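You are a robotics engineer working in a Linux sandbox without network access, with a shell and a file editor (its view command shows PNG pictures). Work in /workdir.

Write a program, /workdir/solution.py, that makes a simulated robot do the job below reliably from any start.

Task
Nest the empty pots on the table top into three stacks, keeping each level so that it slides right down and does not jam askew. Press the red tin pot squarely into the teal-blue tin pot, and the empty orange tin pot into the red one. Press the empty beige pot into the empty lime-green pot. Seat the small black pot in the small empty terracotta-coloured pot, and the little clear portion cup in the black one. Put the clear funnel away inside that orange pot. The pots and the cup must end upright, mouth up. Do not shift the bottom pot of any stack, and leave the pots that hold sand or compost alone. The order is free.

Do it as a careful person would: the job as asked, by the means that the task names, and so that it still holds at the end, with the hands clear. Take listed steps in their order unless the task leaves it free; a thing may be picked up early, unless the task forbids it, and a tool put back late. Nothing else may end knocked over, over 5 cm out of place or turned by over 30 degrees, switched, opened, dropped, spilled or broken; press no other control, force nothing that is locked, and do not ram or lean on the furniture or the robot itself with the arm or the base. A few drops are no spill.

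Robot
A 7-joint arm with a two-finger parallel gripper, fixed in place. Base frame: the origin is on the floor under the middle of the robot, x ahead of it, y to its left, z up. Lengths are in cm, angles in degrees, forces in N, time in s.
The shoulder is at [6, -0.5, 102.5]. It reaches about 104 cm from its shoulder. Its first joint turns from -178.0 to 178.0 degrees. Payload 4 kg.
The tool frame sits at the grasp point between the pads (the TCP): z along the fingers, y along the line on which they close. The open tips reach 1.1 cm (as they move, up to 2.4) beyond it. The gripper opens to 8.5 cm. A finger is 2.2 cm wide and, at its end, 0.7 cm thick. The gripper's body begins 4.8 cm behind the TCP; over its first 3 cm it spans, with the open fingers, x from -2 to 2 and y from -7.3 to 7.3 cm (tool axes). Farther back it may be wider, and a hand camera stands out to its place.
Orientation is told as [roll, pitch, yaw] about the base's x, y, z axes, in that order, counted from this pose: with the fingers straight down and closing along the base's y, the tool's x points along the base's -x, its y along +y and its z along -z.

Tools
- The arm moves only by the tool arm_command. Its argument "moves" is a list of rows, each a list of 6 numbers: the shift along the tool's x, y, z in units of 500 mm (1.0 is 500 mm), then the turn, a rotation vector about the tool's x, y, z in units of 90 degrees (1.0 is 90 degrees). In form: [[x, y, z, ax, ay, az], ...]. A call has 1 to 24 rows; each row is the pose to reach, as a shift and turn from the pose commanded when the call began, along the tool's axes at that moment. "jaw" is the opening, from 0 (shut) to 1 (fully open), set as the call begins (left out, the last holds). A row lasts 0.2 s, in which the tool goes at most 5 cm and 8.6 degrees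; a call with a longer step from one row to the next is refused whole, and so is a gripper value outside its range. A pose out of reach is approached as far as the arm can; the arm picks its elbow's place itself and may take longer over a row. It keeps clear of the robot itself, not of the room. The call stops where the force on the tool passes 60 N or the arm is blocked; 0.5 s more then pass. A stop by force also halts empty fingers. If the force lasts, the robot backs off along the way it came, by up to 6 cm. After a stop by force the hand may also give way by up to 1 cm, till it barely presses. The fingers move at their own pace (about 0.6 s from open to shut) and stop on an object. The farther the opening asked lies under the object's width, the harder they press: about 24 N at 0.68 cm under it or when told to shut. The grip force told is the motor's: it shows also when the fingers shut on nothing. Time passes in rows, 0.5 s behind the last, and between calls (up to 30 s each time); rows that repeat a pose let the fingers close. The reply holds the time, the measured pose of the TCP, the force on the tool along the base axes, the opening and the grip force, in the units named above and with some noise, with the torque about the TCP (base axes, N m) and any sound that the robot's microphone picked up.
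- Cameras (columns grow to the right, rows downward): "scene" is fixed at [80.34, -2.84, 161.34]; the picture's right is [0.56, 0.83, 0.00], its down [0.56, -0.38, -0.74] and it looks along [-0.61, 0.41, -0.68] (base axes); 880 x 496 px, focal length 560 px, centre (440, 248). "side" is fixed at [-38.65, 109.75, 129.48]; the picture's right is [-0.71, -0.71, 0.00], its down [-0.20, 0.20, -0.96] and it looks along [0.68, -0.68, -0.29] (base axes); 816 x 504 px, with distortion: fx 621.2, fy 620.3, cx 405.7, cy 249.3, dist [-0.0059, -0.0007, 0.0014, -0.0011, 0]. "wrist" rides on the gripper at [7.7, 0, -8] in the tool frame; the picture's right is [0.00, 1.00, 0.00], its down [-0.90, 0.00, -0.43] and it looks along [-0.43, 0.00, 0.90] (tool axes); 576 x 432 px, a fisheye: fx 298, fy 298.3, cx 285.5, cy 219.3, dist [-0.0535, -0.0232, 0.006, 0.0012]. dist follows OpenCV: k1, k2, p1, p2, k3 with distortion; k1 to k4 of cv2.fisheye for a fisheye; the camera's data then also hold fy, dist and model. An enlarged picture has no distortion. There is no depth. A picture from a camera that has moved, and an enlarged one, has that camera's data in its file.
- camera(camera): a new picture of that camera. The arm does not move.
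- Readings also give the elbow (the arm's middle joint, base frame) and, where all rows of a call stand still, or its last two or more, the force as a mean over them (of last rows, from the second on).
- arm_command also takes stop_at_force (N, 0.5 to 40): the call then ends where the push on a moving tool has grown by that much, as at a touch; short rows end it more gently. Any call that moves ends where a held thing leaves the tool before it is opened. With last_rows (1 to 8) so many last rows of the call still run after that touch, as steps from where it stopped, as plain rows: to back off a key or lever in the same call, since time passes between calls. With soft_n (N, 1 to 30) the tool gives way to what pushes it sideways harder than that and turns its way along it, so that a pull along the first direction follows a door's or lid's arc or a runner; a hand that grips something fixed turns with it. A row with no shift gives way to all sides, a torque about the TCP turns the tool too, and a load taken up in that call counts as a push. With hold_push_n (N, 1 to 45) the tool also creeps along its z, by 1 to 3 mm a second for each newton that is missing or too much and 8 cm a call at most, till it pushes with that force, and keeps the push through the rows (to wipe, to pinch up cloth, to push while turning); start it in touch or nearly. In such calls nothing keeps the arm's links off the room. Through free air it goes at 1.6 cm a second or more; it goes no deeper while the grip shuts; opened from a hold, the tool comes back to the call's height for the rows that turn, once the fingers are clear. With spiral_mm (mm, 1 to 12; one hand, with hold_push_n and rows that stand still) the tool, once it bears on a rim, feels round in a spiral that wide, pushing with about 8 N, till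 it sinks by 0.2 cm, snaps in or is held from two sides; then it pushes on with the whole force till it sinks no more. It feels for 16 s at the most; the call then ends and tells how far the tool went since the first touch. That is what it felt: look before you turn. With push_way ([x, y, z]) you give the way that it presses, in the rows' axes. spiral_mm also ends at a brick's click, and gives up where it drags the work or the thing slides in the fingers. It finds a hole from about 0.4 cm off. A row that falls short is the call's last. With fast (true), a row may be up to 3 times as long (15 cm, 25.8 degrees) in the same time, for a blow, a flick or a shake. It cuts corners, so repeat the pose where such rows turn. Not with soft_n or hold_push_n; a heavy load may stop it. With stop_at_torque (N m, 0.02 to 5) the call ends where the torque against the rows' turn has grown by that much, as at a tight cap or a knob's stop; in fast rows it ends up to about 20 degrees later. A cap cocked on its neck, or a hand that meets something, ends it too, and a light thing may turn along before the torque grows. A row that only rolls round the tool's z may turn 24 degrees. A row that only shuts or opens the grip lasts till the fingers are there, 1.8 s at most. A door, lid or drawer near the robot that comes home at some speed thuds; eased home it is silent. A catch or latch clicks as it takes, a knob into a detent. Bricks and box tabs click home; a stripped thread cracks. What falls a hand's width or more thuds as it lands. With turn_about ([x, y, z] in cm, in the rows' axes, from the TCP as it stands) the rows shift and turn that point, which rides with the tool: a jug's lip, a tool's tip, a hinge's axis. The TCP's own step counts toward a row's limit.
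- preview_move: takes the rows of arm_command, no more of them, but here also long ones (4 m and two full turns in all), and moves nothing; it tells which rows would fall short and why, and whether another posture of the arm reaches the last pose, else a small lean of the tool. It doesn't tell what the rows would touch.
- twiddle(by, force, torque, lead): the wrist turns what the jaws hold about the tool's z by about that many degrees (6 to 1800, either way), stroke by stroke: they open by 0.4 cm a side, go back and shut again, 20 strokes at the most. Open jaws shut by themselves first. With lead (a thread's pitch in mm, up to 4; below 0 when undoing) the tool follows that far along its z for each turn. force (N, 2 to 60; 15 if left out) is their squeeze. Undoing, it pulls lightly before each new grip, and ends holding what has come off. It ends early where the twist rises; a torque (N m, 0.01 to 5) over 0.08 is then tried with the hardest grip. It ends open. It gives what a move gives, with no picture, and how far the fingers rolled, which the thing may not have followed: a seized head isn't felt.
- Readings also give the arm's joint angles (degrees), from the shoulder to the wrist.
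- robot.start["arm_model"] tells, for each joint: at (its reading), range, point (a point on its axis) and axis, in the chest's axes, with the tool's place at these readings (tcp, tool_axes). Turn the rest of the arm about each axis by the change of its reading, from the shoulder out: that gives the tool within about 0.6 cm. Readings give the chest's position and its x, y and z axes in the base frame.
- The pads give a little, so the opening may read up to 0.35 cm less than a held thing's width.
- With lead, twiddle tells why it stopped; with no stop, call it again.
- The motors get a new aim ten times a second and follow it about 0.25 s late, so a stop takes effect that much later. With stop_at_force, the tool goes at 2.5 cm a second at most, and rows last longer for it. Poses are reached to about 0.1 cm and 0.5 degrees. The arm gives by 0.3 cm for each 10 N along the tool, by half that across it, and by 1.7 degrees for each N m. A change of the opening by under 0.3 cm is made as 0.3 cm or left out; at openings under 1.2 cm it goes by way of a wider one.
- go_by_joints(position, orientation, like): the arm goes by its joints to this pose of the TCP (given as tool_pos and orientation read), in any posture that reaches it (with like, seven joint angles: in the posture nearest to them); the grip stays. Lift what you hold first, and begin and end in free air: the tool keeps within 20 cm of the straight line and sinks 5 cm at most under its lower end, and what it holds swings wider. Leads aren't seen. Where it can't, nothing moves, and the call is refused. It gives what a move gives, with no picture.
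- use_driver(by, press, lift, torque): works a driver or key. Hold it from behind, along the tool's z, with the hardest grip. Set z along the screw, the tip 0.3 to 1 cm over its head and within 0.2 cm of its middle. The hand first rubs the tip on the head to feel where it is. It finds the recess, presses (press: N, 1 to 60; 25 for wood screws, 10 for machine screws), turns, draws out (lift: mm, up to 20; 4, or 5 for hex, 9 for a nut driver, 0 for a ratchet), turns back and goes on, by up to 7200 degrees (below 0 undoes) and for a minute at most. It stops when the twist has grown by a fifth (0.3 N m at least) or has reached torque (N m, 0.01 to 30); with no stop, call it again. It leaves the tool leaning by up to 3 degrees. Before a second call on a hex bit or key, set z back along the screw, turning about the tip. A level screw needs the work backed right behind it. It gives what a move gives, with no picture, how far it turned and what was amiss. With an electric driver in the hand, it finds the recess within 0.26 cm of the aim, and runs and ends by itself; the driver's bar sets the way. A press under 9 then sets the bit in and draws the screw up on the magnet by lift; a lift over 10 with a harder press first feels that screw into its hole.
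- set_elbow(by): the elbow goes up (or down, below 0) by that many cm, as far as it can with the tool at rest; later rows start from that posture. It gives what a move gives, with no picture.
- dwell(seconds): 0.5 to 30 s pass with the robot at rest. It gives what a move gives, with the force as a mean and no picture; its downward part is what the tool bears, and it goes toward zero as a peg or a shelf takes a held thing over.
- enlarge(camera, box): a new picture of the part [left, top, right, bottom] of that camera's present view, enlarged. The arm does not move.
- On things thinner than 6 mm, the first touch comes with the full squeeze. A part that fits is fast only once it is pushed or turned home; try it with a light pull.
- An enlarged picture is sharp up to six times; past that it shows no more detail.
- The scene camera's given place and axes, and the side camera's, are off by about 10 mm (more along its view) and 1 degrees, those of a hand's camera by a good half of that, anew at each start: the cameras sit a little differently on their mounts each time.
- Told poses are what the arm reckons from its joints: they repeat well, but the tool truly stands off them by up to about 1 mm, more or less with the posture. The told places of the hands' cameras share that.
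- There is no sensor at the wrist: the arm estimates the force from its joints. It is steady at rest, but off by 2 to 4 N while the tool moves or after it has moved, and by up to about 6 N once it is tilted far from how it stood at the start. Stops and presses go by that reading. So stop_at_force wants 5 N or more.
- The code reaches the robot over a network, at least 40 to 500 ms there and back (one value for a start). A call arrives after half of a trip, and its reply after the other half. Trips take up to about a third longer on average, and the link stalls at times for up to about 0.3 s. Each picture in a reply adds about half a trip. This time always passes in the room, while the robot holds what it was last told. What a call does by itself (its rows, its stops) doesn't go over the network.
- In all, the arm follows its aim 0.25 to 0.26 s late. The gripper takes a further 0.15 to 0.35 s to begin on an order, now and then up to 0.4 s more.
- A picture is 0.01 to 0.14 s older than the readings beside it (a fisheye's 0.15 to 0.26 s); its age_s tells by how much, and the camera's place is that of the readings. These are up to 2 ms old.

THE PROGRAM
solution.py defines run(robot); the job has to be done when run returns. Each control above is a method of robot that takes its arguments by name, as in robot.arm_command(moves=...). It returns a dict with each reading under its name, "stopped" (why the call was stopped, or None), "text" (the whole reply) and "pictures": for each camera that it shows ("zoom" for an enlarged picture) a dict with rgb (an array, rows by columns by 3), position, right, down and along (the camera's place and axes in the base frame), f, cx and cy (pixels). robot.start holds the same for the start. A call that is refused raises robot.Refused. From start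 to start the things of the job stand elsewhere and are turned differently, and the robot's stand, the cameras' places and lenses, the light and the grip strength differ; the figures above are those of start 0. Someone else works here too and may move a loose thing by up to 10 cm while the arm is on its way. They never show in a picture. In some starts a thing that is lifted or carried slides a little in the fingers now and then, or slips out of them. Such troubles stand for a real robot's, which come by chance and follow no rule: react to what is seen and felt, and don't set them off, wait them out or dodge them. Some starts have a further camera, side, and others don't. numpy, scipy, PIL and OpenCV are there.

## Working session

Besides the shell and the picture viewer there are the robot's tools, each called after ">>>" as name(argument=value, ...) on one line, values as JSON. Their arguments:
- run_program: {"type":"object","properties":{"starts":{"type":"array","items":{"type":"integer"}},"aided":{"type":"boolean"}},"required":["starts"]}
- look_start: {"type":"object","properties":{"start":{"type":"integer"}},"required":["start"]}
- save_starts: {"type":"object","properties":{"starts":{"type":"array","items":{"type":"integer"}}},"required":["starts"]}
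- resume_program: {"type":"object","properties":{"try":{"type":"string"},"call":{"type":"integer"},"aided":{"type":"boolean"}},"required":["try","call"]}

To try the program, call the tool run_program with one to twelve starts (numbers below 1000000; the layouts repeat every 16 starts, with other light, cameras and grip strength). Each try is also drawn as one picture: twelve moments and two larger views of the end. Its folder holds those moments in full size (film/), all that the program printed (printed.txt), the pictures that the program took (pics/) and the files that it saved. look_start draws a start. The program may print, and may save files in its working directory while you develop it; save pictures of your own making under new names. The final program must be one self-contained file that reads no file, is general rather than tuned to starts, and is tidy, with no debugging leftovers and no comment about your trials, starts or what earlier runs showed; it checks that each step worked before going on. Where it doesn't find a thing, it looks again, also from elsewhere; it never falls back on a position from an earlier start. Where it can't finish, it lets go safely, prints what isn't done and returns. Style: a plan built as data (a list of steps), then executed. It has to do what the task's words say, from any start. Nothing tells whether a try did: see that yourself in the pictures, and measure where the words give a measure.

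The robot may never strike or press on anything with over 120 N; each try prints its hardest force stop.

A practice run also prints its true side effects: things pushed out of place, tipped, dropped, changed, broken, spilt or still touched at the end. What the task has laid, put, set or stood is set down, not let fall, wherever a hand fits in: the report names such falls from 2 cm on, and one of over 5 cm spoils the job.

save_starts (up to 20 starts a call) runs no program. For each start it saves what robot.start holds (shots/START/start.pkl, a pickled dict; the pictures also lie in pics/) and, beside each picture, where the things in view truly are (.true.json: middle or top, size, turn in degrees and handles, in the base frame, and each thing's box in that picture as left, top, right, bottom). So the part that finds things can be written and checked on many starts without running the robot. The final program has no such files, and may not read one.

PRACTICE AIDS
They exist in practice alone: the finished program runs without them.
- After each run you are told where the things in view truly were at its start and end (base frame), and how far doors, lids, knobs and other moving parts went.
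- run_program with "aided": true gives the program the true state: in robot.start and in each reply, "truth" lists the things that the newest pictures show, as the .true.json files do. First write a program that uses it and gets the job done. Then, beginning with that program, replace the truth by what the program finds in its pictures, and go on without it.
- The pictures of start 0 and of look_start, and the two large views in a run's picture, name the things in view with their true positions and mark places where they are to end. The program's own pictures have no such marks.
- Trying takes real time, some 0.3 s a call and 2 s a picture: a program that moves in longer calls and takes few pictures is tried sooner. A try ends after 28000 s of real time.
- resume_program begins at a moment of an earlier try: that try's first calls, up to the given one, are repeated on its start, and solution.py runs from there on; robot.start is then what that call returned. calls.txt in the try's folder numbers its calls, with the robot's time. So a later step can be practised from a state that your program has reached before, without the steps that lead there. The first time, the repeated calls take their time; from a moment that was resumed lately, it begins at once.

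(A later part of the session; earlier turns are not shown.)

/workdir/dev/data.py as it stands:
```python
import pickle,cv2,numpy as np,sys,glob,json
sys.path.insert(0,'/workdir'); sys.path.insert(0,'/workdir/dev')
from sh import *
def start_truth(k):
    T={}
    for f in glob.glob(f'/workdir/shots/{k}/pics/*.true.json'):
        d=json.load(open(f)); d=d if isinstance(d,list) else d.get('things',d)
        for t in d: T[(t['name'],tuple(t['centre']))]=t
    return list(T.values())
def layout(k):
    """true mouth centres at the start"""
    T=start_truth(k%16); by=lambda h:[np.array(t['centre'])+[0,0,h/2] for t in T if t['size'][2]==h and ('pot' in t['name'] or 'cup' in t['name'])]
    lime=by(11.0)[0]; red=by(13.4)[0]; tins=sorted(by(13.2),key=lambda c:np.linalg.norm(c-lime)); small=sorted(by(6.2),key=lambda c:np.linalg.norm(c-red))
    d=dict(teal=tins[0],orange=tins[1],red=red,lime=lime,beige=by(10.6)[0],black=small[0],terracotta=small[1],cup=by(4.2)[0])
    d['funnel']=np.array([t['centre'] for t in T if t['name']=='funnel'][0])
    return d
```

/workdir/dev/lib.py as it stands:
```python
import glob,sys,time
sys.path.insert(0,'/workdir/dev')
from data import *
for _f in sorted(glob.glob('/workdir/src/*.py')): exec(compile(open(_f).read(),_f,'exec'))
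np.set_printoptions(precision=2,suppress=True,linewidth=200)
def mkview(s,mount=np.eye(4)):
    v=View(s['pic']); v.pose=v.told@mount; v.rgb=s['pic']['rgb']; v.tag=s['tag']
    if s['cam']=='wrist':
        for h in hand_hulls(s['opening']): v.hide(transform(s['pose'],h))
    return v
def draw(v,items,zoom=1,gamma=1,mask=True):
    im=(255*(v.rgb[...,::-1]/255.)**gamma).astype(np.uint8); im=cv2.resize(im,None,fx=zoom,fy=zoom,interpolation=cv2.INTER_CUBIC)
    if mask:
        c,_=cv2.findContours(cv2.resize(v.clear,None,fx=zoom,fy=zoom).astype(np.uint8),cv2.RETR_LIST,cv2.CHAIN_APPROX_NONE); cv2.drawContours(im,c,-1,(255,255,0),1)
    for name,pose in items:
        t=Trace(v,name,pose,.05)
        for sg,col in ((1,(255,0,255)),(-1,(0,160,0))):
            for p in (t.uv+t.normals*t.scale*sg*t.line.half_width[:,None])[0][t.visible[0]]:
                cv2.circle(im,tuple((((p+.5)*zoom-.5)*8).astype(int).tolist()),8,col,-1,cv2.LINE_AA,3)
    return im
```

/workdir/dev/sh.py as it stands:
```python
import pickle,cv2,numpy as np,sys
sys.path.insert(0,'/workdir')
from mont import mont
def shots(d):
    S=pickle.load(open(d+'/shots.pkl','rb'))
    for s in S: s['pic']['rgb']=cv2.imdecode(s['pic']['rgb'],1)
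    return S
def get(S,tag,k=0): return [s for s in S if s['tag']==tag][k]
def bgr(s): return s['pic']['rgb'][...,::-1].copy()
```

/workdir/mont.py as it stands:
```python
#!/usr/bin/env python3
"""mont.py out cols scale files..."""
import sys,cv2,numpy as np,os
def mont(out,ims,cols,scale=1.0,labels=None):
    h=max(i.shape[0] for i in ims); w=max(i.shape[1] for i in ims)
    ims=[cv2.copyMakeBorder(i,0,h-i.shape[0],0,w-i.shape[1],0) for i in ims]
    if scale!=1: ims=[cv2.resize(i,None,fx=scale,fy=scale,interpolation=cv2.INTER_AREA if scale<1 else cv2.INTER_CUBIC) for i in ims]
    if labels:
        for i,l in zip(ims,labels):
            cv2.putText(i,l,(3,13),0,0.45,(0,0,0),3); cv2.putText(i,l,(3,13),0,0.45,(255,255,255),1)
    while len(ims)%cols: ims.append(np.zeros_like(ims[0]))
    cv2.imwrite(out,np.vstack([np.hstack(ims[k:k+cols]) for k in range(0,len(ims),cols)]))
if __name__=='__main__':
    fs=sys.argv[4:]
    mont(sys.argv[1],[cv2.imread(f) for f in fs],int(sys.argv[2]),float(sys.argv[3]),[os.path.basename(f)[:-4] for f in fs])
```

```bash
cd /workdir && ls && cat src/10_head.py src/20_arm.py
```

```text
dev
mont.py
pics
runs
shots
solution.py
src
start0
tab.py
v
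"""Nest the empty pots into three stacks and put the funnel away in the orange one.

The wrist camera is calibrated on the pots' rims and then finds everything.  A pot
is pinched by its wall, measured in the hand, levelled, lowered and pressed home.
The hand fits deep into a pot only when nearly shut, so the funnel is first stood
on its mouth and then lowered in by its spout.

Lengths are in cm, angles in degrees, forces in N; a pose is a 4 x 4 matrix in the
base frame.
"""
import itertools
import math
from dataclasses import dataclass

import cv2
import numpy as np
from scipy.optimize import least_squares
from scipy.spatial.transform import Rotation


@dataclass(frozen=True)
class Shape:
    """An upright, tapered pot."""
    radius: float       # outside of the rim
    rim: float          # width of the rim
    wall: float         # radius of the wall's middle, at the top
    foot: float         # radius at the bottom
    height: float
    taper: float        # lean of the wall


SHAPES = {
    "teal": Shape(6.52, 0.3, 5.95, 4.55, 13.2, 6.8),
    "red": Shape(6.66, 0.3, 6.0, 4.6, 13.4, 6.8),
    "orange": Shape(6.56, 0.3, 5.95, 4.55, 13.2, 6.8),
    "lime": Shape(5.95, 0.25, 5.62, 4.35, 11.0, 7.5),
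    "beige": Shape(5.77, 0.25, 5.57, 4.3, 10.6, 7.5),
    "terracotta": Shape(4.03, 0.3, 3.55, 2.75, 6.2, 8.0),
    "black": Shape(4.03, 0.3, 3.55, 2.75, 6.2, 8.0),
    "cup": Shape(2.72, 0.25, 2.42, 1.8, 4.2, 9.0),
}
COLOURS = {     # ranges of hue, saturation and value
    "teal": ((165, 208), (0.22, 1), (0.08, 1)),
    "red": ((-22, 2), (0.6, 1), (0.15, 1)),
    "orange": ((8, 42), (0.78, 1), (0.45, 1)),
    "lime": ((52, 80), (0.45, 1), (0.3, 1)),
    "beige": ((28, 54), (0.18, 0.66), (0.35, 1)),
    "terracotta": ((2, 24), (0.55, 1), (0.08, 0.75)),
    "black": ((0, 360), (0, 0.62), (0, 0.35)),
    "cup": ((0, 360), (0, 0.35), (0.35, 1)),
    "funnel": ((0, 360), (0, 0.35), (0.35, 1)),
    "terrarium": ((45, 125), (0.35, 1), (0.05, 0.9)),
}
FUNNEL_LENGTH = 8.0
FUNNEL_PROFILE = ((0.0, 3.0), (0.5, 3.0), (4.3, 0.52), (8.0, 0.39))   # (from the mouth, radius)
FUNNEL_REST = 19.0      # lying on its side, it points this far down to the spout
# A glass terrarium as steps of (radius, height).
JAR_PROFILE = ((11.3, 10.0), (10.8, 12.0), (10.1, 14.0), (9.1, 16.0), (7.9, 18.0),
               (6.6, 20.0), (5.3, 22.0), (4.6, 27.2))
CLUTTER_HEIGHT = 6.0    # corks, pebbles and sticks stay under this

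UP = np.array([0.0, 0.0, 1.0])
HAND_DOWN = np.diag([-1.0, 1.0, -1.0])
SHOULDER = np.array([6.0, 0.0, 102.5])
UPPER_ARM, FOREARM, WRIST_TO_TCP = 42.08, 31.43, 30.95
FULL_OPENING = 8.5


class StepFailed(Exception):
    """This attempt at a step did not work."""


# ------------------------------------------------------------------ geometry

def sin(angle):
    return np.sin(np.radians(angle))


def cos(angle):
    return np.cos(np.radians(angle))


def unit(v):
    return v / np.maximum(np.linalg.norm(v, axis=-1, keepdims=True), 1e-9)


def heading(angle):
    """Level unit vector(s) at this azimuth."""
    return np.stack([cos(angle), sin(angle), np.zeros(np.shape(angle))], -1)


def azimuth(v):
    return math.degrees(math.atan2(v[1], v[0]))


def angle_between(a, b):
    return np.degrees(np.arccos(np.clip((unit(a) * unit(b)).sum(-1), -1, 1)))


def level_distance(a, b):
    return math.hypot(a[0] - b[0], a[1] - b[1])


def rotation(axis, angle):
    return Rotation.from_rotvec(unit(np.asarray(axis, float)) * math.radians(angle)).as_matrix()


def rotation_onto(a, b):
    """The smallest rotation that takes direction a to direction b."""
    return rotation(np.cross(a, b), angle_between(a, b))


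def make_pose(position, axes=np.eye(3)):
    pose = np.eye(4)
    pose[:3, :3], pose[:3, 3] = axes, position
    return pose


def tool_axes(y, z):
    return np.stack([np.cross(y, z), y, z], 1)


def moved(pose, shift):
    return make_pose(pose[:3, 3] + shift, pose[:3, :3])


def backed_off(pose, distance):
    return moved(pose, -distance * pose[:3, 2])


def turned(pose, turn, pivot):
    return make_pose(pivot + turn @ (pose[:3, 3] - pivot), turn @ pose[:3, :3])


def transform(pose, points):
    return points @ pose[:3, :3].T + pose[:3, 3]


def pose_gap(a, b):
    """Distance and angle between two poses."""
    turn = Rotation.from_matrix(a[:3, :3].T @ b[:3, :3]).magnitude()
    return np.linalg.norm(a[:3, 3] - b[:3, 3]), math.degrees(turn)


def twist(a, b):
    """The part of the turn from pose a to pose b that is about the vertical."""
    _, _, z, w = Rotation.from_matrix(b[:3, :3] @ a[:3, :3].T).as_quat()
    return (2 * math.degrees(math.atan2(z, w)) + 180) % 360 - 180


def interpolate(a, b, step, turn, spin=None):
    """Poses from a (left out) to b; spin is the whole turn about the vertical."""
    spin = twist(a, b) if spin is None else spin
    rest = Rotation.from_matrix((rotation(UP, spin) @ a[:3, :3]).T @ b[:3, :3]).as_rotvec()
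    shift = b[:3, 3] - a[:3, 3]
    angle = abs(spin) + math.degrees(np.linalg.norm(rest))
    count = max(1, math.ceil(np.linalg.norm(shift) / step), math.ceil(angle / turn))
    t = np.arange(1, count + 1)[:, None] / count
    poses = np.tile(np.eye(4), (count, 1, 1))
    poses[:, :3, 3] = a[:3, 3] + t * shift
    poses[:, :3, :3] = (Rotation.from_rotvec(t * UP * math.radians(spin)).as_matrix()
                        @ a[:3, :3] @ Rotation.from_rotvec(t * rest).as_matrix())
    return poses


# ------------------------------------------------------- the arm and its room

def link_angle(opening):
    return math.degrees(math.asin((opening / 2 - 0.57) / 5.75))


def tip_reach(opening):
    """How far the finger tips stand out beyond the TCP."""
    return 1.1 + 5.75 * (cos(link_angle(opening)) - cos(40))


def hand_spheres(opening):
    """The hand and wrist as spheres (x, y, z, radius) in the tool frame."""
    half, tip, crank = opening / 2, tip_reach(opening), 33.2 - link_angle(opening)
    low = np.array([half + 2.55, tip - 5.1])
    high = np.array([3.06 + 3.17 * cos(crank), -8.35 + 3.17 * sin(crank)])
    spheres = [(0, 0, -7, 2.6), (8.2, 0, -10.2, 2.1), (-4.1, 0, -10.4, 2.6), (0, 0, -13.5, 4.1),
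               (0, 0, -17, 4.2), (0, 0, -21, 4.5), (0, 0, -25, 4.8), (0, 0, -WRIST_TO_TCP, 5.6)]
    for side in (-1, 1):
        spheres += [(x, side * (half + 0.6), tip - back, 0.75)
                    for x in (-0.45, 0.45) for back in (0.7, 2.0, 3.4)]
        spheres += [(0, side * y, z, 1.3) for y, z in (low, (low + high) / 2, high)]
        spheres += [(0, side * 2.3, -9, 2.4), (5.5, side * 2.5, -15.8, 2.4)]
    return np.array(spheres, float)


def posture(poses):
    """Wrist and elbow (held high) for each pose, and the room (cm) left to the joints' limits."""
    x, z = poses[:, :3, 0], poses[:, :3, 2]
    wrist = poses[:, :3, 3] - WRIST_TO_TCP * z
    span = np.linalg.norm(wrist - SHOULDER, axis=1, keepdims=True)
    out = (wrist - SHOULDER) / span
    along = np.minimum((UPPER_ARM ** 2 - FOREARM ** 2 + span ** 2) / (2 * span), UPPER_ARM)
    above = unit(UP - out * out[:, 2:])
    elbow = SHOULDER + along * out + np.sqrt(UPPER_ARM ** 2 - along ** 2) * above
    forearm = unit(wrist - elbow)
    side = unit(np.cross(out, above))
    bend_axis = unit(np.cross(z, forearm))
    joint5 = angle_between(bend_axis, side)
    joint6 = angle_between(forearm, z)
    joint7 = angle_between(x, np.cross(bend_axis, z))
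    room = np.min([73.0 - span[:, 0], span[:, 0] - 27, (135 - joint5) / 4, (115 - joint6) / 2,
                   (joint6 - 15) / 4, (165 - joint7) / 4], axis=0)
    return wrist, elbow, room


class Room:
    """Upright cylinders (x, y, radius, top) on a floor, and a hand that moves among them."""

    def __init__(self, cylinders, floor, opening, load=None):
        self.cylinders = np.array(cylinders, float).reshape(-1, 4)
        self.floor = floor
        self.loaded = load is not None
        self.spheres = hand_spheres(opening)
        if self.loaded:
            self.spheres = np.vstack([self.spheres, load])

    def margins(self, poses):
        """For each pose: its distance from all obstacles and its room to the joints' limits."""
        poses = np.asarray(poses).reshape(-1, 4, 4)
        wrist, elbow, reach = posture(poses)
        hand = self.spheres[:, :3] @ poses[:, :3, :3].transpose(0, 2, 1) + poses[:, None, :3, 3]
        forearm = wrist[:, None] + np.linspace(0.15, 1, 7)[:, None] * (elbow - wrist)[:, None]
        centres = np.concatenate([hand, forearm], 1)
        radii = np.concatenate([self.spheres[:, 3], np.full(7, 4.8)])
        gap = centres[..., 2] - self.floor
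        for x, y, radius, top in self.cylinders:
            beside = np.hypot(centres[..., 0] - x, centres[..., 1] - y) - radius
            over = centres[..., 2] - top
            gap = np.minimum(gap, np.hypot(np.maximum(beside, 0), np.maximum(over, 0))
                             + np.minimum(np.maximum(beside, over), 0))
        return (gap - radii).min(1), reach

    def comfort(self, *poses):
        """A score for working at these poses; below zero they are out of the question."""
        gap, reach = (m.min() for m in self.margins(poses))
        if gap < 0.2 or reach < 0:
            return min(gap - 0.2, reach)
        return 2 * math.sqrt(min(gap, 4.0)) + math.sqrt(min(reach, 3.0))

    def _leg(self, a, b, least):
        """Cost and poses of the straight way from a to b, turning the way the wrist allows."""
        short = twist(a, b)
        for spin in (short, short - math.copysign(360, short)):
            poses = interpolate(a, b, 2.0, 6.0, spin)
            if posture(poses)[2].min() < least[1]:
                continue
            gap, reach = self.margins(poses)
            if gap.min() >= least[0]:
                tight = 1.5 * np.maximum(4 - gap, 0) ** 2 + np.maximum(2 - reach, 0) ** 2
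                return (1 + tight).sum(), (b, spin)
        return math.inf, None

    def _waypoints(self, pose):
        """Poses above this one, drawn in, set aside or (with an empty hand) leaning outward."""
        out = heading(azimuth(pose[:3, 3] - SHOULDER))
        side = np.cross(UP, out)
        shifts = ((0, 0), (5, 0), (12, 0), (4, 9), (4, -9))
        for rise, (pull, aside), lean in itertools.product(
                (0, 4, 8, 13, 18, 24), shifts, (0,) if self.loaded else (0, 15, 30)):
            yield moved(turned(pose, rotation(side, -lean), pose[:3, 3]),
                        rise * UP - pull * out + aside * side)

    def route(self, start, goal):
        """A list of (pose, spin) that leads clear of everything to the goal, or None."""
        gap, reach = self.margins([start, goal])
        least = (min(0.5, gap[0] - 0.1, max(gap[1] - 0.1, 0.1)), min(0.0, reach[0] - 0.1))
        cost, leg = self._leg(start, goal, least)
        best = (cost, [leg])
        if cost < 1.3 * len(interpolate(start, goal, 2.0, 6.0)) + 2:
            return best[1]
        firsts = [(*self._leg(start, via, least), via) for via in self._waypoints(start)]
        lasts = [(*self._leg(via, goal, least), via) for via in self._waypoints(goal)]
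        pairs = [(a[0] + b[0] + np.linalg.norm(a[2][:3, 3] - b[2][:3, 3]) / 2, a, b)
                 for a in firsts if a[1] for b in lasts if b[1]]
        pairs.sort(key=lambda pair: pair[0])
        for tried, (bound, first, last) in enumerate(pairs):
            if bound >= best[0] or (tried > 400 and best[0] < math.inf):
                break
            cost, leg = self._leg(first[2], last[2], least)
            if first[0] + cost + last[0] < best[0]:
                best = (first[0] + cost + last[0], [first[1], leg, last[1]])
        return best[1] if best[0] < math.inf else None


class Arm:
    """Moves of the tool to poses in the base frame."""

    def __init__(self, robot):
        self.robot = robot
        self.reading = robot.start

    @property
    def pose(self):
        axes = Rotation.from_euler("xyz", self.reading["orientation"], degrees=True).as_matrix()
        return make_pose(self.reading["tool_pos"], axes @ HAND_DOWN)

    @property
    def opening(self):
        return self.reading["gripper_width"]

    def send(self, poses, **options):
        """One call through these poses; tells whether it was stopped on the way."""
        steps = np.linalg.inv(self.pose) @ np.asarray(poses)
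        turns = Rotation.from_matrix(steps[:, :3, :3]).as_rotvec() / (math.pi / 2)
        rows = np.hstack([steps[:, :3, 3] / 50, turns])
        self.reading = self.robot.arm_command(moves=rows.tolist(), **options)
        return bool(self.reading["stopped"])

    def rest(self, seconds=0.5):
        self.reading = self.robot.dwell(seconds=seconds)

    def follow(self, legs, step=3.0, turn=6.0):
        """Go through free air along legs of (pose, spin) and come to rest at their end."""
        poses = [self.pose]
        for goal, spin in legs:
            poses += list(interpolate(poses[-1], goal, step, turn, spin))
        done = 1
        while done < len(poses):
            chunk = poses[done:done + 22]
            done += len(chunk)
            self._arrive(chunk, step, turn)
        if pose_gap(self.pose, poses[-1])[0] > 0.12:
            self._arrive([poses[-1]], step, turn)

    def _arrive(self, poses, step, turn):
        goal = poses[-1]
        for _ in range(3):
            if self.send(list(poses) + [poses[-1]]):
                raise StepFailed("the move was stopped: " + self.reading["stopped"])
            distance, angle = pose_gap(self.pose, goal)
            if distance < 0.6 and angle < 1.5:
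                return
            self.rest()
            distance, angle = pose_gap(self.pose, goal)
            if distance > 6 or angle > 20:
                break
            poses = interpolate(self.pose, goal, step, turn)
        raise StepFailed("the arm fell short of its aim")

    def go(self, goal, step=1.5):
        self.follow([(goal, None)], step, 4.0)

    def travel(self, goal, room):
        """Go to the goal by a route that keeps clear of everything in the room."""
        legs = room.route(self.pose, goal)
        if legs is None:
            raise StepFailed("there is no clear way")
        self.follow(legs, *((2.0, 5.0) if room.loaded else (3.5, 7.0)))
        self.raise_elbow()

    def raise_elbow(self):
        sag = posture(self.pose[None])[1][0, 2] - self.reading["elbow"][2]
        if sag > 2.5:
            self.reading = self.robot.set_elbow(by=float(sag))

    def feel(self, goal, force=6.0, step=0.3):
        """Go slowly toward the goal; tells whether the tool met something first."""
        poses = interpolate(self.pose, goal, step, 2.0)
        return any(self.send(poses[i:i + 24], stop_at_force=force) for i in range(0, len(poses), 24))

    def press_down(self, force):
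        way = self.pose[:3, :3].T @ -UP
        self.send([self.pose] * 10, hold_push_n=force, push_way=way.tolist())

    def set_jaw(self, opening):
        self.send([self.pose] * 4, jaw=float(np.clip(opening / FULL_OPENING, 0, 1)))


def rim_pinch(shape, depth, side, flip, lean):
    """The tool's pose, in the frame of the mouth's middle, for pinching a pot's wall."""
    out = heading(side)
    down = -(UP * cos(shape.taper) + out * sin(shape.taper))
    normal = out * cos(shape.taper) - UP * sin(shape.taper)
    axes = tool_axes(flip * normal, down) @ rotation((0, 1, 0), lean)
    tips = out * shape.wall + down * (depth - 0.8 * abs(sin(lean)))
    return make_pose(tips - tip_reach(0.5) * axes[:, 2], axes)


def solid_spheres(profile):
    """Small spheres on the circles (height, radius) of a round body."""
    ring = heading(np.arange(0, 360, 30))
    points = np.vstack([ring * max(radius - 0.3, 0) + UP * height for height, radius in profile])
    return np.hstack([points, np.full((len(points), 1), 0.4)])


def placed(pose, spheres):
    return np.hstack([transform(pose, spheres[:, :3]), spheres[:, 3:]])


def pot_spheres(shape):
    return solid_spheres(((-0.3, shape.radius), (-shape.height / 2, (shape.radius + shape.foot) / 2),
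                          (0.3 - shape.height, shape.foot)))
```

```bash
cd /workdir && cat src/30_vision.py && cat lib.py data.py sh.py
```

```text
# ------------------------------------------------------------------ pictures

def hand_hulls(opening):
    """Corner points, in the tool frame, of the parts of the hand that hide things."""
    half, tip = opening / 2, tip_reach(opening)
    finger = [(half - 0.2, tip + 0.2), (half + 1.6, tip + 0.2), (half - 0.2, tip - 4.5),
              (half + 1.6, tip - 4.5)]
    linkage = [(half - 0.2, tip - 3.6), (half + 3.2, tip - 3.8), (7.3, -6.0), (0.3, -6.8)]
    parts = [(1.25, finger), (1.9, linkage), (3.0, [(0, -6.2), (4.5, -6.2), (0, -7), (4.5, -7)])]
    return [np.array([(x, side * y, z) for x in (-width, width) for y, z in corners])
            for width, corners in parts for side in (-1, 1)]


def sample(image, uv):
    """The image's values at these pixels; zero outside it."""
    flat = uv.reshape(-1, 2).astype(np.float32)
    padded = np.pad(flat, ((0, -len(flat) % 512), (0, 0))).reshape(-1, 512, 2)
    values = cv2.remap(image, padded, None, cv2.INTER_LINEAR)
    return values.reshape((-1,) + image.shape[2:])[:len(flat)].reshape(uv.shape[:-1] + image.shape[2:])


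def edge_field(image):
    """Colour edges as (strength squared, and that times the cosine and sine of twice their normal)."""
    gx, gy = (cv2.Sobel(image, cv2.CV_32F, *order) / 8 for order in ((1, 0), (0, 1)))
    return np.dstack([(gx * gx + gy * gy).sum(2), (gx * gx - gy * gy).sum(2), (2 * gx * gy).sum(2)])


class View:
    """A picture with its camera."""

    def __init__(self, picture):
        u, _, vt = np.linalg.svd(np.array([picture[k] for k in ("right", "down", "along")], float).T)
        self.told = self.pose = make_pose(picture["position"], u @ vt)
        self.focal = np.array([picture["f"], picture.get("fy", picture["f"])])
        self.centre = np.array([picture["cx"], picture["cy"]])
        self.fisheye = picture["dist"] if picture.get("model") == "fisheye" else None
        rgb = picture["rgb"].astype(np.float32) / 255
        self.lab = cv2.cvtColor(rgb, cv2.COLOR_RGB2Lab)
        self.hsv = cv2.cvtColor(cv2.blur(rgb, (3, 3)), cv2.COLOR_RGB2HSV)
        self.clear = np.pad(np.ones(np.array(rgb.shape[:2]) - 6, np.float32), 3)
        if self.fisheye is not None:
            rows, columns = np.indices(rgb.shape[:2])
            self.clear *= np.hypot(columns - self.centre[0], rows - self.centre[1]) < self.focal[0]
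        self._edges, self._colours = {}, {}

    @property
    def eye(self):
        return self.pose[:3, 3]

    def project(self, points, camera=None):
        camera = self.pose if camera is None else camera
        q = (points - camera[:3, 3]) @ camera[:3, :3]
        if self.fisheye is None:
            return q[..., :2] / np.maximum(q[..., 2:], 0.1) * self.focal + self.centre
        r = np.maximum(np.hypot(q[..., 0], q[..., 1]), 1e-9)
        angle = np.minimum(np.arctan2(r, q[..., 2]), 1.4)
        bent = angle * np.polyval([*self.fisheye[::-1], 1], angle ** 2)
        return q[..., :2] * (bent / r)[..., None] * self.focal + self.centre

    def hide(self, points):
        """Leave out the part of the picture that a body with these corner points covers."""
        pixels = np.clip(self.project(points), -5000, 5000).astype(np.int32)
        hull = cv2.convexHull(pixels)
        cv2.fillConvexPoly(self.clear, hull, 0)
        cv2.polylines(self.clear, [hull], True, 0, 7)

    def pixels_per_cm(self, point):
        return self.focal[0] / np.linalg.norm(point - self.eye)

    def coloured(self, name):
        """1 where the picture has this thing's colour."""
        if name not in self._colours:
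            hue, saturation, value = COLOURS[name]
            h, s, v = cv2.split(self.hsv)
            self._colours[name] = (((h - hue[0]) % 360 <= hue[1] - hue[0])
                                   & (saturation[0] <= s) & (s <= saturation[1])
                                   & (value[0] <= v) & (v <= value[1])).astype(np.float32)
        return self._colours[name]

    def edges(self, uv, normals, blur):
        """The colour's slope across and along lines with these normals."""
        blur = max(0.7, round(2 * blur) / 2)
        if blur not in self._edges:
            self._edges[blur] = edge_field(cv2.GaussianBlur(self.lab, None, blur)) * blur
        field = sample(self._edges[blur], uv)
        nx, ny = normals[..., 0], normals[..., 1]
        turned_part = field[..., 1] * (nx * nx - ny * ny) + field[..., 2] * 2 * nx * ny
        return (np.sqrt(np.maximum(field[..., 0] + sign * turned_part, 0) / 2) for sign in (1, -1))


# ------------------------------------------------- finding things on a level

class Chart:
    """A square of the table, drawn from straight above."""

    def __init__(self, middle, half, cell):
        self.cell = cell
        steps = np.arange(-half, half + cell / 2, cell)
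        self.xy = np.dstack(np.meshgrid(middle[0] + steps, middle[1] + steps))

    def _cast(self, view, height):
        """For the cells at this height: their pixels, how well they are seen, and their colours."""
        points = np.dstack([self.xy, np.full(self.xy.shape[:2], height)])
        uv = view.project(points).astype(np.float32)
        rays = view.eye - points
        steep = np.maximum(rays[..., 2], 0) ** 2 / (rays ** 2).sum(2)
        seen = cv2.erode(cv2.remap(view.clear, uv, None, cv2.INTER_NEAREST), None) * steep
        blur = max(0.6, 0.35 * self.cell * view.focal[0] / max(view.eye[2] - height, 5))
        lab = cv2.remap(cv2.GaussianBlur(view.lab, None, blur), uv, None, cv2.INTER_LINEAR)
        return uv, seen.astype(np.float32), lab

    def _smooth(self, image, width):
        return cv2.GaussianBlur(image, None, width / self.cell)

    def rings(self, views, name, radius, height, spread=0.3):
        """For each cell, from 0 to 1: how much it looks like the middle of this thing's rim."""
        total = 0
        for view in views:
            uv, seen, lab = self._cast(view, height)
            field = edge_field(lab)
            colour = cv2.remap(view.coloured(name), uv, None, cv2.INTER_LINEAR)
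            layers = np.dstack([np.ones_like(seen), field[..., 1:] / (field[..., :1] + 4), colour])
            total = total + layers * seen[..., None]
        seen, way_cos, way_sin, colour = cv2.split(total)
        reach = math.ceil((radius + 2 * spread) / self.cell)
        y, x = np.mgrid[-reach:reach + 1, -reach:reach + 1] * self.cell
        r, angle = np.hypot(x, y), 2 * np.arctan2(y, x)
        ring, disc = np.exp(-0.5 * ((r - radius) / spread) ** 2), r < 0.85 * radius

        def mean(image, kernel, signs=1):
            return cv2.filter2D(image, -1, kernel * signs / kernel.sum(), borderType=cv2.BORDER_CONSTANT)

        edge = mean(way_cos, ring, np.cos(angle)) + mean(way_sin, ring, np.sin(angle))
        filled = mean(colour, disc) / (mean(seen, disc) + 0.05)
        return np.maximum(edge, 0) / (mean(seen, ring) + 0.15) * filled

    def bluish(self, views, height):
        """How much bluer each cell is than the pale table around it, as clear plastic is."""
        total = weight = 0
        for view in views:
            _, seen, lab = self._cast(view, height)
            light, a, b = cv2.split(lab)
            seen *= cv2.erode(((light > 35) & (abs(a) < 10) & (abs(b - 7) < 18)).astype(np.uint8), None)
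            around = self._smooth(b * seen, 3) / (self._smooth(seen, 3) + 1e-3)
            total, weight = total + np.clip(around - b, -4, 4) * seen, weight + seen
        return self._smooth(total, 0.9) / (self._smooth(weight, 0.9) + 0.1 * len(views))

    def free_space(self, views, height):
        """For each cell: its distance from all that hides the bare table at this height."""
        votes = 0
        for view in views:
            _, seen, lab = self._cast(view, height)
            pale = (seen > 0.3) & (lab[..., 0] > 45) & (np.hypot(lab[..., 1], lab[..., 2]) < 30)
            if pale.any():
                votes = votes + pale * (np.linalg.norm(lab[..., 1:] - np.median(lab[pale, 1:], 0), axis=2) < 11)
        bare = cv2.medianBlur((votes + np.zeros(self.xy.shape[:2]) >= 2).astype(np.uint8), 5)
        return cv2.distanceTransform(np.pad(bare[1:-1, 1:-1], 1), cv2.DIST_L2, 5) * self.cell

    def read(self, image, points):
        return sample(image, (points[..., :2] - self.xy[0, 0]) / self.cell)

    def peaks(self, scores, apart, least, count):
        """The best cells as (score, xy), this far apart."""
        scores, found = scores.copy(), []
        while len(found) < count and scores.max() > least:
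            row, column = np.unravel_index(scores.argmax(), scores.shape)
            found.append((scores[row, column], self.xy[row, column]))
            cv2.circle(scores, (int(column), int(row)), int(apart / self.cell), 0, -1)
        return found


# --------------------------------------------------------- fitting outlines

@dataclass
class Outline:
    """Points of a body that show as edges, in its own frame; a thin band has two edges."""
    points: np.ndarray
    outward: np.ndarray     # across the edge, square to the line of sight
    tangents: np.ndarray
    half_width: np.ndarray
    weights: np.ndarray     # of the outer and the inner edge

    def __add__(self, other):
        return Outline(*(np.concatenate([getattr(self, k), getattr(other, k)]) for k in vars(self)))


def band_outline(eye, radius, height, width, weights, count=72):
    """A round bead of this width, given by the circle through its middle."""
    angles = np.arange(count) * 360 / count
    points, tangents = heading(angles) * radius + UP * height, heading(angles + 90)
    outward = unit(np.cross(points - eye, tangents)) * math.copysign(1, eye[2] - height)
    return Outline(points, outward, tangents, np.full(count, width / 2), np.ones((count, 2)) * weights)


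def side_outline(eye, low, high, count):
    """The two sides of a cone between the circles low and high, each (height, radius)."""
    slope = (high[1] - low[1]) / (high[0] - low[0])
    grazing = (low[1] + slope * (eye[2] - low[0])) / max(math.hypot(eye[0], eye[1]), 1e-6)
    count = count if abs(grazing) < 0.95 else 0
    turn = math.degrees(math.acos(np.clip(grazing, -1, 1)))
    out = heading(azimuth(eye) + np.repeat([turn, -turn], count))
    t = np.tile((np.arange(count) + 0.5) / max(count, 1), 2)[:, None]
    return Outline(out * (low[1] + t * (high[1] - low[1])) + UP * (low[0] + t * (high[0] - low[0])),
                   unit(out - slope * UP), unit(UP + slope * out), np.zeros(2 * count),
                   np.full((2 * count, 2), 0.5))


def outline(name, eye):
    """What a camera at this point of the body's frame sees of its edges."""
    if name == "funnel":
        mouth, shoulder, neck, tip = FUNNEL_PROFILE
        return (band_outline(eye, mouth[1] - 0.1, 0.1, 0.2, 0.5, 36)
                + side_outline(eye, shoulder, neck, 10) + side_outline(eye, neck, tip, 8)
                + band_outline(eye, tip[1], tip[0], 0.0, 0.5, 6))
    shape = SHAPES[name]
    weights = (0.5, 0.5) if name == "cup" else (0.65, 0.35)
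    return band_outline(eye, shape.radius - shape.rim / 2, -shape.rim / 2, shape.rim, weights)


class Trace:
    """A body's outline in a view, for one pose or for many that lie near each other."""

    def __init__(self, view, name, poses, blur):
        poses = np.asarray(poses).reshape(-1, 4, 4)
        middle = poses[len(poses) // 2]
        self.view, self.name = view, name
        self.line = line = outline(name, transform(np.linalg.inv(middle), view.eye))
        self.blur = blur * view.pixels_per_cm(middle[:3, 3])
        self.uv = view.project(line.points @ poses[:, :3, :3].transpose(0, 2, 1) + poses[:, None, :3, 3])
        way, outward = ((view.project(transform(middle, line.points + 0.05 * direction))
                         - self.uv[len(poses) // 2]) / 0.05 for direction in (line.tangents, line.outward))
        normals = unit(way)[:, ::-1] * [1, -1]
        scale = (normals * outward).sum(1, keepdims=True)
        self.normals, self.scale = normals * np.sign(scale), np.abs(scale) + 1e-6
        self.visible = sample(view.clear, self.uv) > 0.99

    def _pixels(self, shift):
        return self.uv + self.normals * self.scale * shift

    def _response(self, shift, measure):
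        """A measure of the edges under the outline, when this is moved outward by shift (cm)."""
        total = 0
        for sign, weights in zip((1, -1), self.line.weights.T):
            uv = self._pixels(shift + sign * self.line.half_width[:, None])
            total = total + weights * measure(*self.view.edges(uv, self.normals, self.blur))
        inside = sample(self.view.coloured(self.name), self._pixels(shift - 0.25))
        return total * (0.3 + 0.7 * inside)

    def agreement(self):
        """For each pose: how many visible points lie on an edge with the right colour inside."""
        agree = self._response(0, lambda across, along: (across - along) / (across + along + 1.0))
        return (agree * self.visible).sum(1)

    def matches(self, reach):
        """The best edges within reach (cm): body points, pixels, normals (in cm) and weights."""
        shifts = np.linspace(-reach, reach, 25)
        strength = self._response(shifts[:, None, None],
                                  lambda across, along: np.sqrt(np.maximum(across - along, 0)))
        strength *= 1 - 0.3 * (shifts[:, None] / reach) ** 2
        best = np.clip(strength.argmax(0), 1, len(shifts) - 2)
        before, peak, after = (np.take_along_axis(strength, best[None] + k, 0)[0] for k in (-1, 0, 1))
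        part = np.clip(0.5 * (after - before) / np.maximum(2 * peak - before - after, 1e-6), -1, 1)
        pixels = self._pixels((shifts[best] + part * (shifts[1] - shifts[0]))[:, None])[0]
        keep = self.visible[0] & (peak >= np.maximum(before, after))
        return (self.line.points[keep], pixels[keep], (self.normals / self.scale)[keep],
                (peak / (peak + 1.5))[keep])


def support(views, name, poses, blur=0.05):
    """For each pose: the share of its visible outline that the views bear out."""
    traces = [Trace(view, name, poses, blur) for view in views]
    return sum(t.agreement() for t in traces) / (sum(t.visible.sum(1) for t in traces) + 8)


def best_shift(views, name, pose, half, step):
    """The best level shift of this pose on a grid, as (support, pose)."""
    steps = np.arange(-half, half + step / 2, step)
    poses = np.array([moved(pose, (x, y, 0)) for x in steps for y in steps])
    scores = support(views, name, poses, step / 3)
    return scores.max(), poses[scores.argmax()]


def nudged(pose, change):
    """The pose after a shift (cm) along the base's axes and a turn (degrees) about its origin."""
    turn = Rotation.from_rotvec(change[3:], degrees=True).as_matrix()
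    return make_pose(pose[:3, 3] + change[:3], turn @ pose[:3, :3])


def fit_outlines(sightings, model, spreads, reaches):
    """Fit parameters, expected within spreads of zero, to the edges of (view, name) sightings.

    model(parameters, view, name) gives the camera's pose and the body's.
    """
    values = np.zeros(len(spreads))
    for reach in reaches:
        found = []
        for view, name in sightings:
            view.pose, pose = model(values, view, name)
            found.append((view, name, *Trace(view, name, pose, reach / 10).matches(reach)))

        def errors(trial):
            parts = [0.06 * trial / spreads]
            for view, name, points, pixels, normals, weights in found:
                camera, pose = model(trial, view, name)
                misses = view.project(transform(pose, points), camera) - pixels
                parts.append(weights * (misses * normals).sum(1))
            return np.concatenate(parts)

        values = least_squares(errors, values, loss="cauchy", f_scale=reach / 6, x_scale=spreads,
                               max_nfev=12).x
    return values


def refined(views, name, pose, freedom, reach):
    """The pose fitted to the views, as (support, pose); freedom is the spread of each nudge."""
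    free = np.flatnonzero(freedom)

    def model(values, view=views[0], _=name):
        return view.pose, nudged(pose, values @ np.eye(6)[free])

    reaches = [r for r in (1.3, 0.8, 0.5, 0.3, 0.2) if r <= reach]
    values = fit_outlines([(view, name) for view in views], model, np.array(freedom)[free], reaches)
    fitted = model(values)[1]
    return support(views, name, fitted)[0], fittedcat: lib.py: No such file or directory
cat: data.py: No such file or directory
cat: sh.py: No such file or directory
```

```bash
cd /workdir && cat e4.py; echo ------; cat t2.py; echo -----; cat t6.py
```

```text
------
-----cat: e4.py: No such file or directory
cat: t2.py: No such file or directory
cat: t6.py: No such file or directory
```

```bash
cd /workdir/dev && ls && cat lib.py data.py sh.py && echo ------ && cat t2.py && echo ----- && cat t6.py
```

```text
base.py
cam.py
data.py
devlog.py
e1.py
e2.py
e3.py
e4.py
e5.py
e6.py
lib.py
sh.py
t1.py
t2.py
t3.py
t4.py
t5.py
t6.py
t7.py
import glob,sys,time
sys.path.insert(0,'/workdir/dev')
from data import *
for _f in sorted(glob.glob('/workdir/src/*.py')): exec(compile(open(_f).read(),_f,'exec'))
np.set_printoptions(precision=2,suppress=True,linewidth=200)
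def mkview(s,mount=np.eye(4)):
    v=View(s['pic']); v.pose=v.told@mount; v.rgb=s['pic']['rgb']; v.tag=s['tag']
    if s['cam']=='wrist':
        for h in hand_hulls(s['opening']): v.hide(transform(s['pose'],h))
    return v
def draw(v,items,zoom=1,gamma=1,mask=True):
    im=(255*(v.rgb[...,::-1]/255.)**gamma).astype(np.uint8); im=cv2.resize(im,None,fx=zoom,fy=zoom,interpolation=cv2.INTER_CUBIC)
    if mask:
        c,_=cv2.findContours(cv2.resize(v.clear,None,fx=zoom,fy=zoom).astype(np.uint8),cv2.RETR_LIST,cv2.CHAIN_APPROX_NONE); cv2.drawContours(im,c,-1,(255,255,0),1)
    for name,pose in items:
        t=Trace(v,name,pose,.05)
        for sg,col in ((1,(255,0,255)),(-1,(0,160,0))):
            for p in (t.uv+t.normals*t.scale*sg*t.line.half_width[:,None])[0][t.visible[0]]:
                cv2.circle(im,tuple((((p+.5)*zoom-.5)*8).astype(int).tolist()),8,col,-1,cv2.LINE_AA,3)
    return im
import pickle,cv2,numpy as np,sys,glob,json
sys.path.insert(0,'/workdir'); sys.path.insert(0,'/workdir/dev')
from sh import *
def start_truth(k):
    T={}
    for f in glob.glob(f'/workdir/shots/{k}/pics/*.true.json'):
        d=json.load(open(f)); d=d if isinstance(d,list) else d.get('things',d)
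        for t in d: T[(t['name'],tuple(t['centre']))]=t
    return list(T.values())
def layout(k):
    """true mouth centres at the start"""
    T=start_truth(k%16); by=lambda h:[np.array(t['centre'])+[0,0,h/2] for t in T if t['size'][2]==h and ('pot' in t['name'] or 'cup' in t['name'])]
    lime=by(11.0)[0]; red=by(13.4)[0]; tins=sorted(by(13.2),key=lambda c:np.linalg.norm(c-lime)); small=sorted(by(6.2),key=lambda c:np.linalg.norm(c-red))
    d=dict(teal=tins[0],orange=tins[1],red=red,lime=lime,beige=by(10.6)[0],black=small[0],terracotta=small[1],cup=by(4.2)[0])
    d['funnel']=np.array([t['centre'] for t in T if t['name']=='funnel'][0])
    return d
import pickle,cv2,numpy as np,sys
sys.path.insert(0,'/workdir')
from mont import mont
def shots(d):
    S=pickle.load(open(d+'/shots.pkl','rb'))
    for s in S: s['pic']['rgb']=cv2.imdecode(s['pic']['rgb'],1)
    return S
def get(S,tag,k=0): return [s for s in S if s['tag']==tag][k]
def bgr(s): return s['pic']['rgb'][...,::-1].copy()
------
from lib import *
POTS=[n for n in SHAPES if n!='cup']
def calibrate(V,at,table):
    names=list(at)
    def mount(p): return nudged(np.eye(4),p[:6])
    cache={}
    def model(p,view,name):
        k=7+2*names.index(name)
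        key=p[:6].tobytes()
        if key not in cache: cache.clear(); cache[key]=mount(p)
        return view.told@cache[key], make_pose((*(at[name][:2]+p[k:k+2]),table+p[6]+SHAPES[name].height))
    sightings=[(v,n) for v in V for n in names if Trace(v,n,make_pose(at[n]),.1).visible.mean()>.5 and angle_between(v.eye-at[n],UP)<45]
    p=fit_outlines(sightings,model,np.array([.5]*3+[.6]*3+[2]+[1]*2*len(names)),(1.6,1.0,.6,.35,.25))
    return mount(p),table+p[6],{n:model(p,V[0],n)[1][:3,3] for n in names},p,len(sightings)
if __name__=='__main__':
  ims=[]; M={}
  for k in (0,1,6,15):
    S=shots(f'/workdir/runs/006_start{k}'); V=[mkview(s) for s in S if s['tag'].startswith('survey')]; L=layout(k)
    rng=np.random.default_rng(k); t=time.time()
    at={n:L[n]+[*rng.normal(0,.4,2),.7] for n in POTS}
    m,table,at,p,c=calibrate(V,at,85.7); M[k]=m
    print(k,c,'mount',p[:6],'table',round(table,2),round(time.time()-t,1)); print('   ',{n:(at[n]-L[n])[:2].round(2).tolist() for n in at})
    for v in V: v.pose=v.told@m
    ims.append(draw(V[3],[(n,make_pose(L[n])) for n in SHAPES],2,mask=False)[:700,100:1100])
  mont('/workdir/v/a.png',ims,2,1); pickle.dump(M,open('/workdir/v/mounts.pkl','wb'))
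-----
from lib import *
M=pickle.load(open('/workdir/v/mounts.pkl','rb'))
def lying(xy,yaw,table=85):
    d=heading(yaw); axis=d*cos(19)-UP*sin(19)
    return make_pose(np.array([*xy,table+2.37])-1.6*axis,tool_axes(np.cross(UP,d),axis))
def prep(v,boost,close):
    lab=v.lab0.copy()
    if close:
        k=int(max(3,round(.3*v.ppc))|1); L=cv2.morphologyEx(lab[...,0],cv2.MORPH_CLOSE,cv2.getStructuringElement(2,(k,k))); lab[...,0]=L
    lab[...,2]*=boost; v.lab=lab; v._edges={}
def scores(v,poses,blur):
    t=Trace(v,'funnel',poses,blur); vis=t.visible
    agree=t.response(0,lambda a,b:(a-b)/(a+b+1.0))
    B=cv2.GaussianBlur(v.lab0[...,2],None,max(.7,t.blur)); d=t.normals*t.scale*.3
    c=sample(B,t.uv+d)-sample(B,t.uv-d); sgn=c/(np.abs(c)+1.5); side=np.ones(t.uv.shape[1]); side[:36]=0; side[-6:]=0
    inside=sample(v.pale,t.uv-d)
    return np.stack([(agree*vis*inside).sum(1),(sgn*vis*side*inside).sum(1)*2,vis.sum(1)],-1)
for k in (0,1,6,15):
    S=shots(f'/workdir/runs/006_start{k}'); L=layout(k); yaw0=151-45*(k==15)
    c=L['funnel']-2.4*heading(yaw0)*cos(19)
    sets={'survey':[s for s in S if s['tag'].startswith('survey')],'tiles':[s for s in S if s['tag'].startswith('tile')]}
    for s in S:
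        if s['tag'] in ('hover_funnel','straddle_funnel','over_black','left_beige','hover_cup','over_beige'): sets[s['tag']]=[s]
    g=np.arange(-1.8,1.81,.3); G=np.array([(x,y) for x in g for y in g])
    for tag,ss in sets.items():
        V=[mkview(s,M[k]) for s in ss]; V=[v for v in V if Trace(v,'funnel',lying(c[:2],yaw0),.1).visible.mean()>.7 and angle_between(v.eye-c,UP)<50]
        if not V: continue
        for v in V: v.lab0=v.lab; v.ppc=v.pixels_per_cm(c); v.pale=v.coloured('funnel')
        out=[]
        for boost,close in ((1,0),(3,0),(3,1)):
            for v in V: prep(v,boost,close)
            R=[]
            for yaw in yaw0+np.arange(0,360,10):
                P=np.tile(lying(c[:2],yaw),(len(G),1,1)); P[:,:2,3]+=G
                r=sum(scores(v,P,.12) for v in V); R.append(r[:,:2]/(r[:,2:]+8))
            R=np.array(R); good=np.zeros(R.shape[:2],bool); good[[0,1,-1]]=np.hypot(*G.T)<.7; bad=np.ones(R.shape[:2],bool); bad[[0,1,2,-1,-2]]=np.hypot(*G.T)>1.3
            f=lambda x:f'{x[good].max():.2f}/{x[bad].max():.2f}'
            out.append(f'b{boost}c{close} '+f(R[...,0])+' sum '+f(R.mean(-1)))
        print(k,f'{tag:16s}',len(V),'sign',f(R[...,1]),' | '.join(out))
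```

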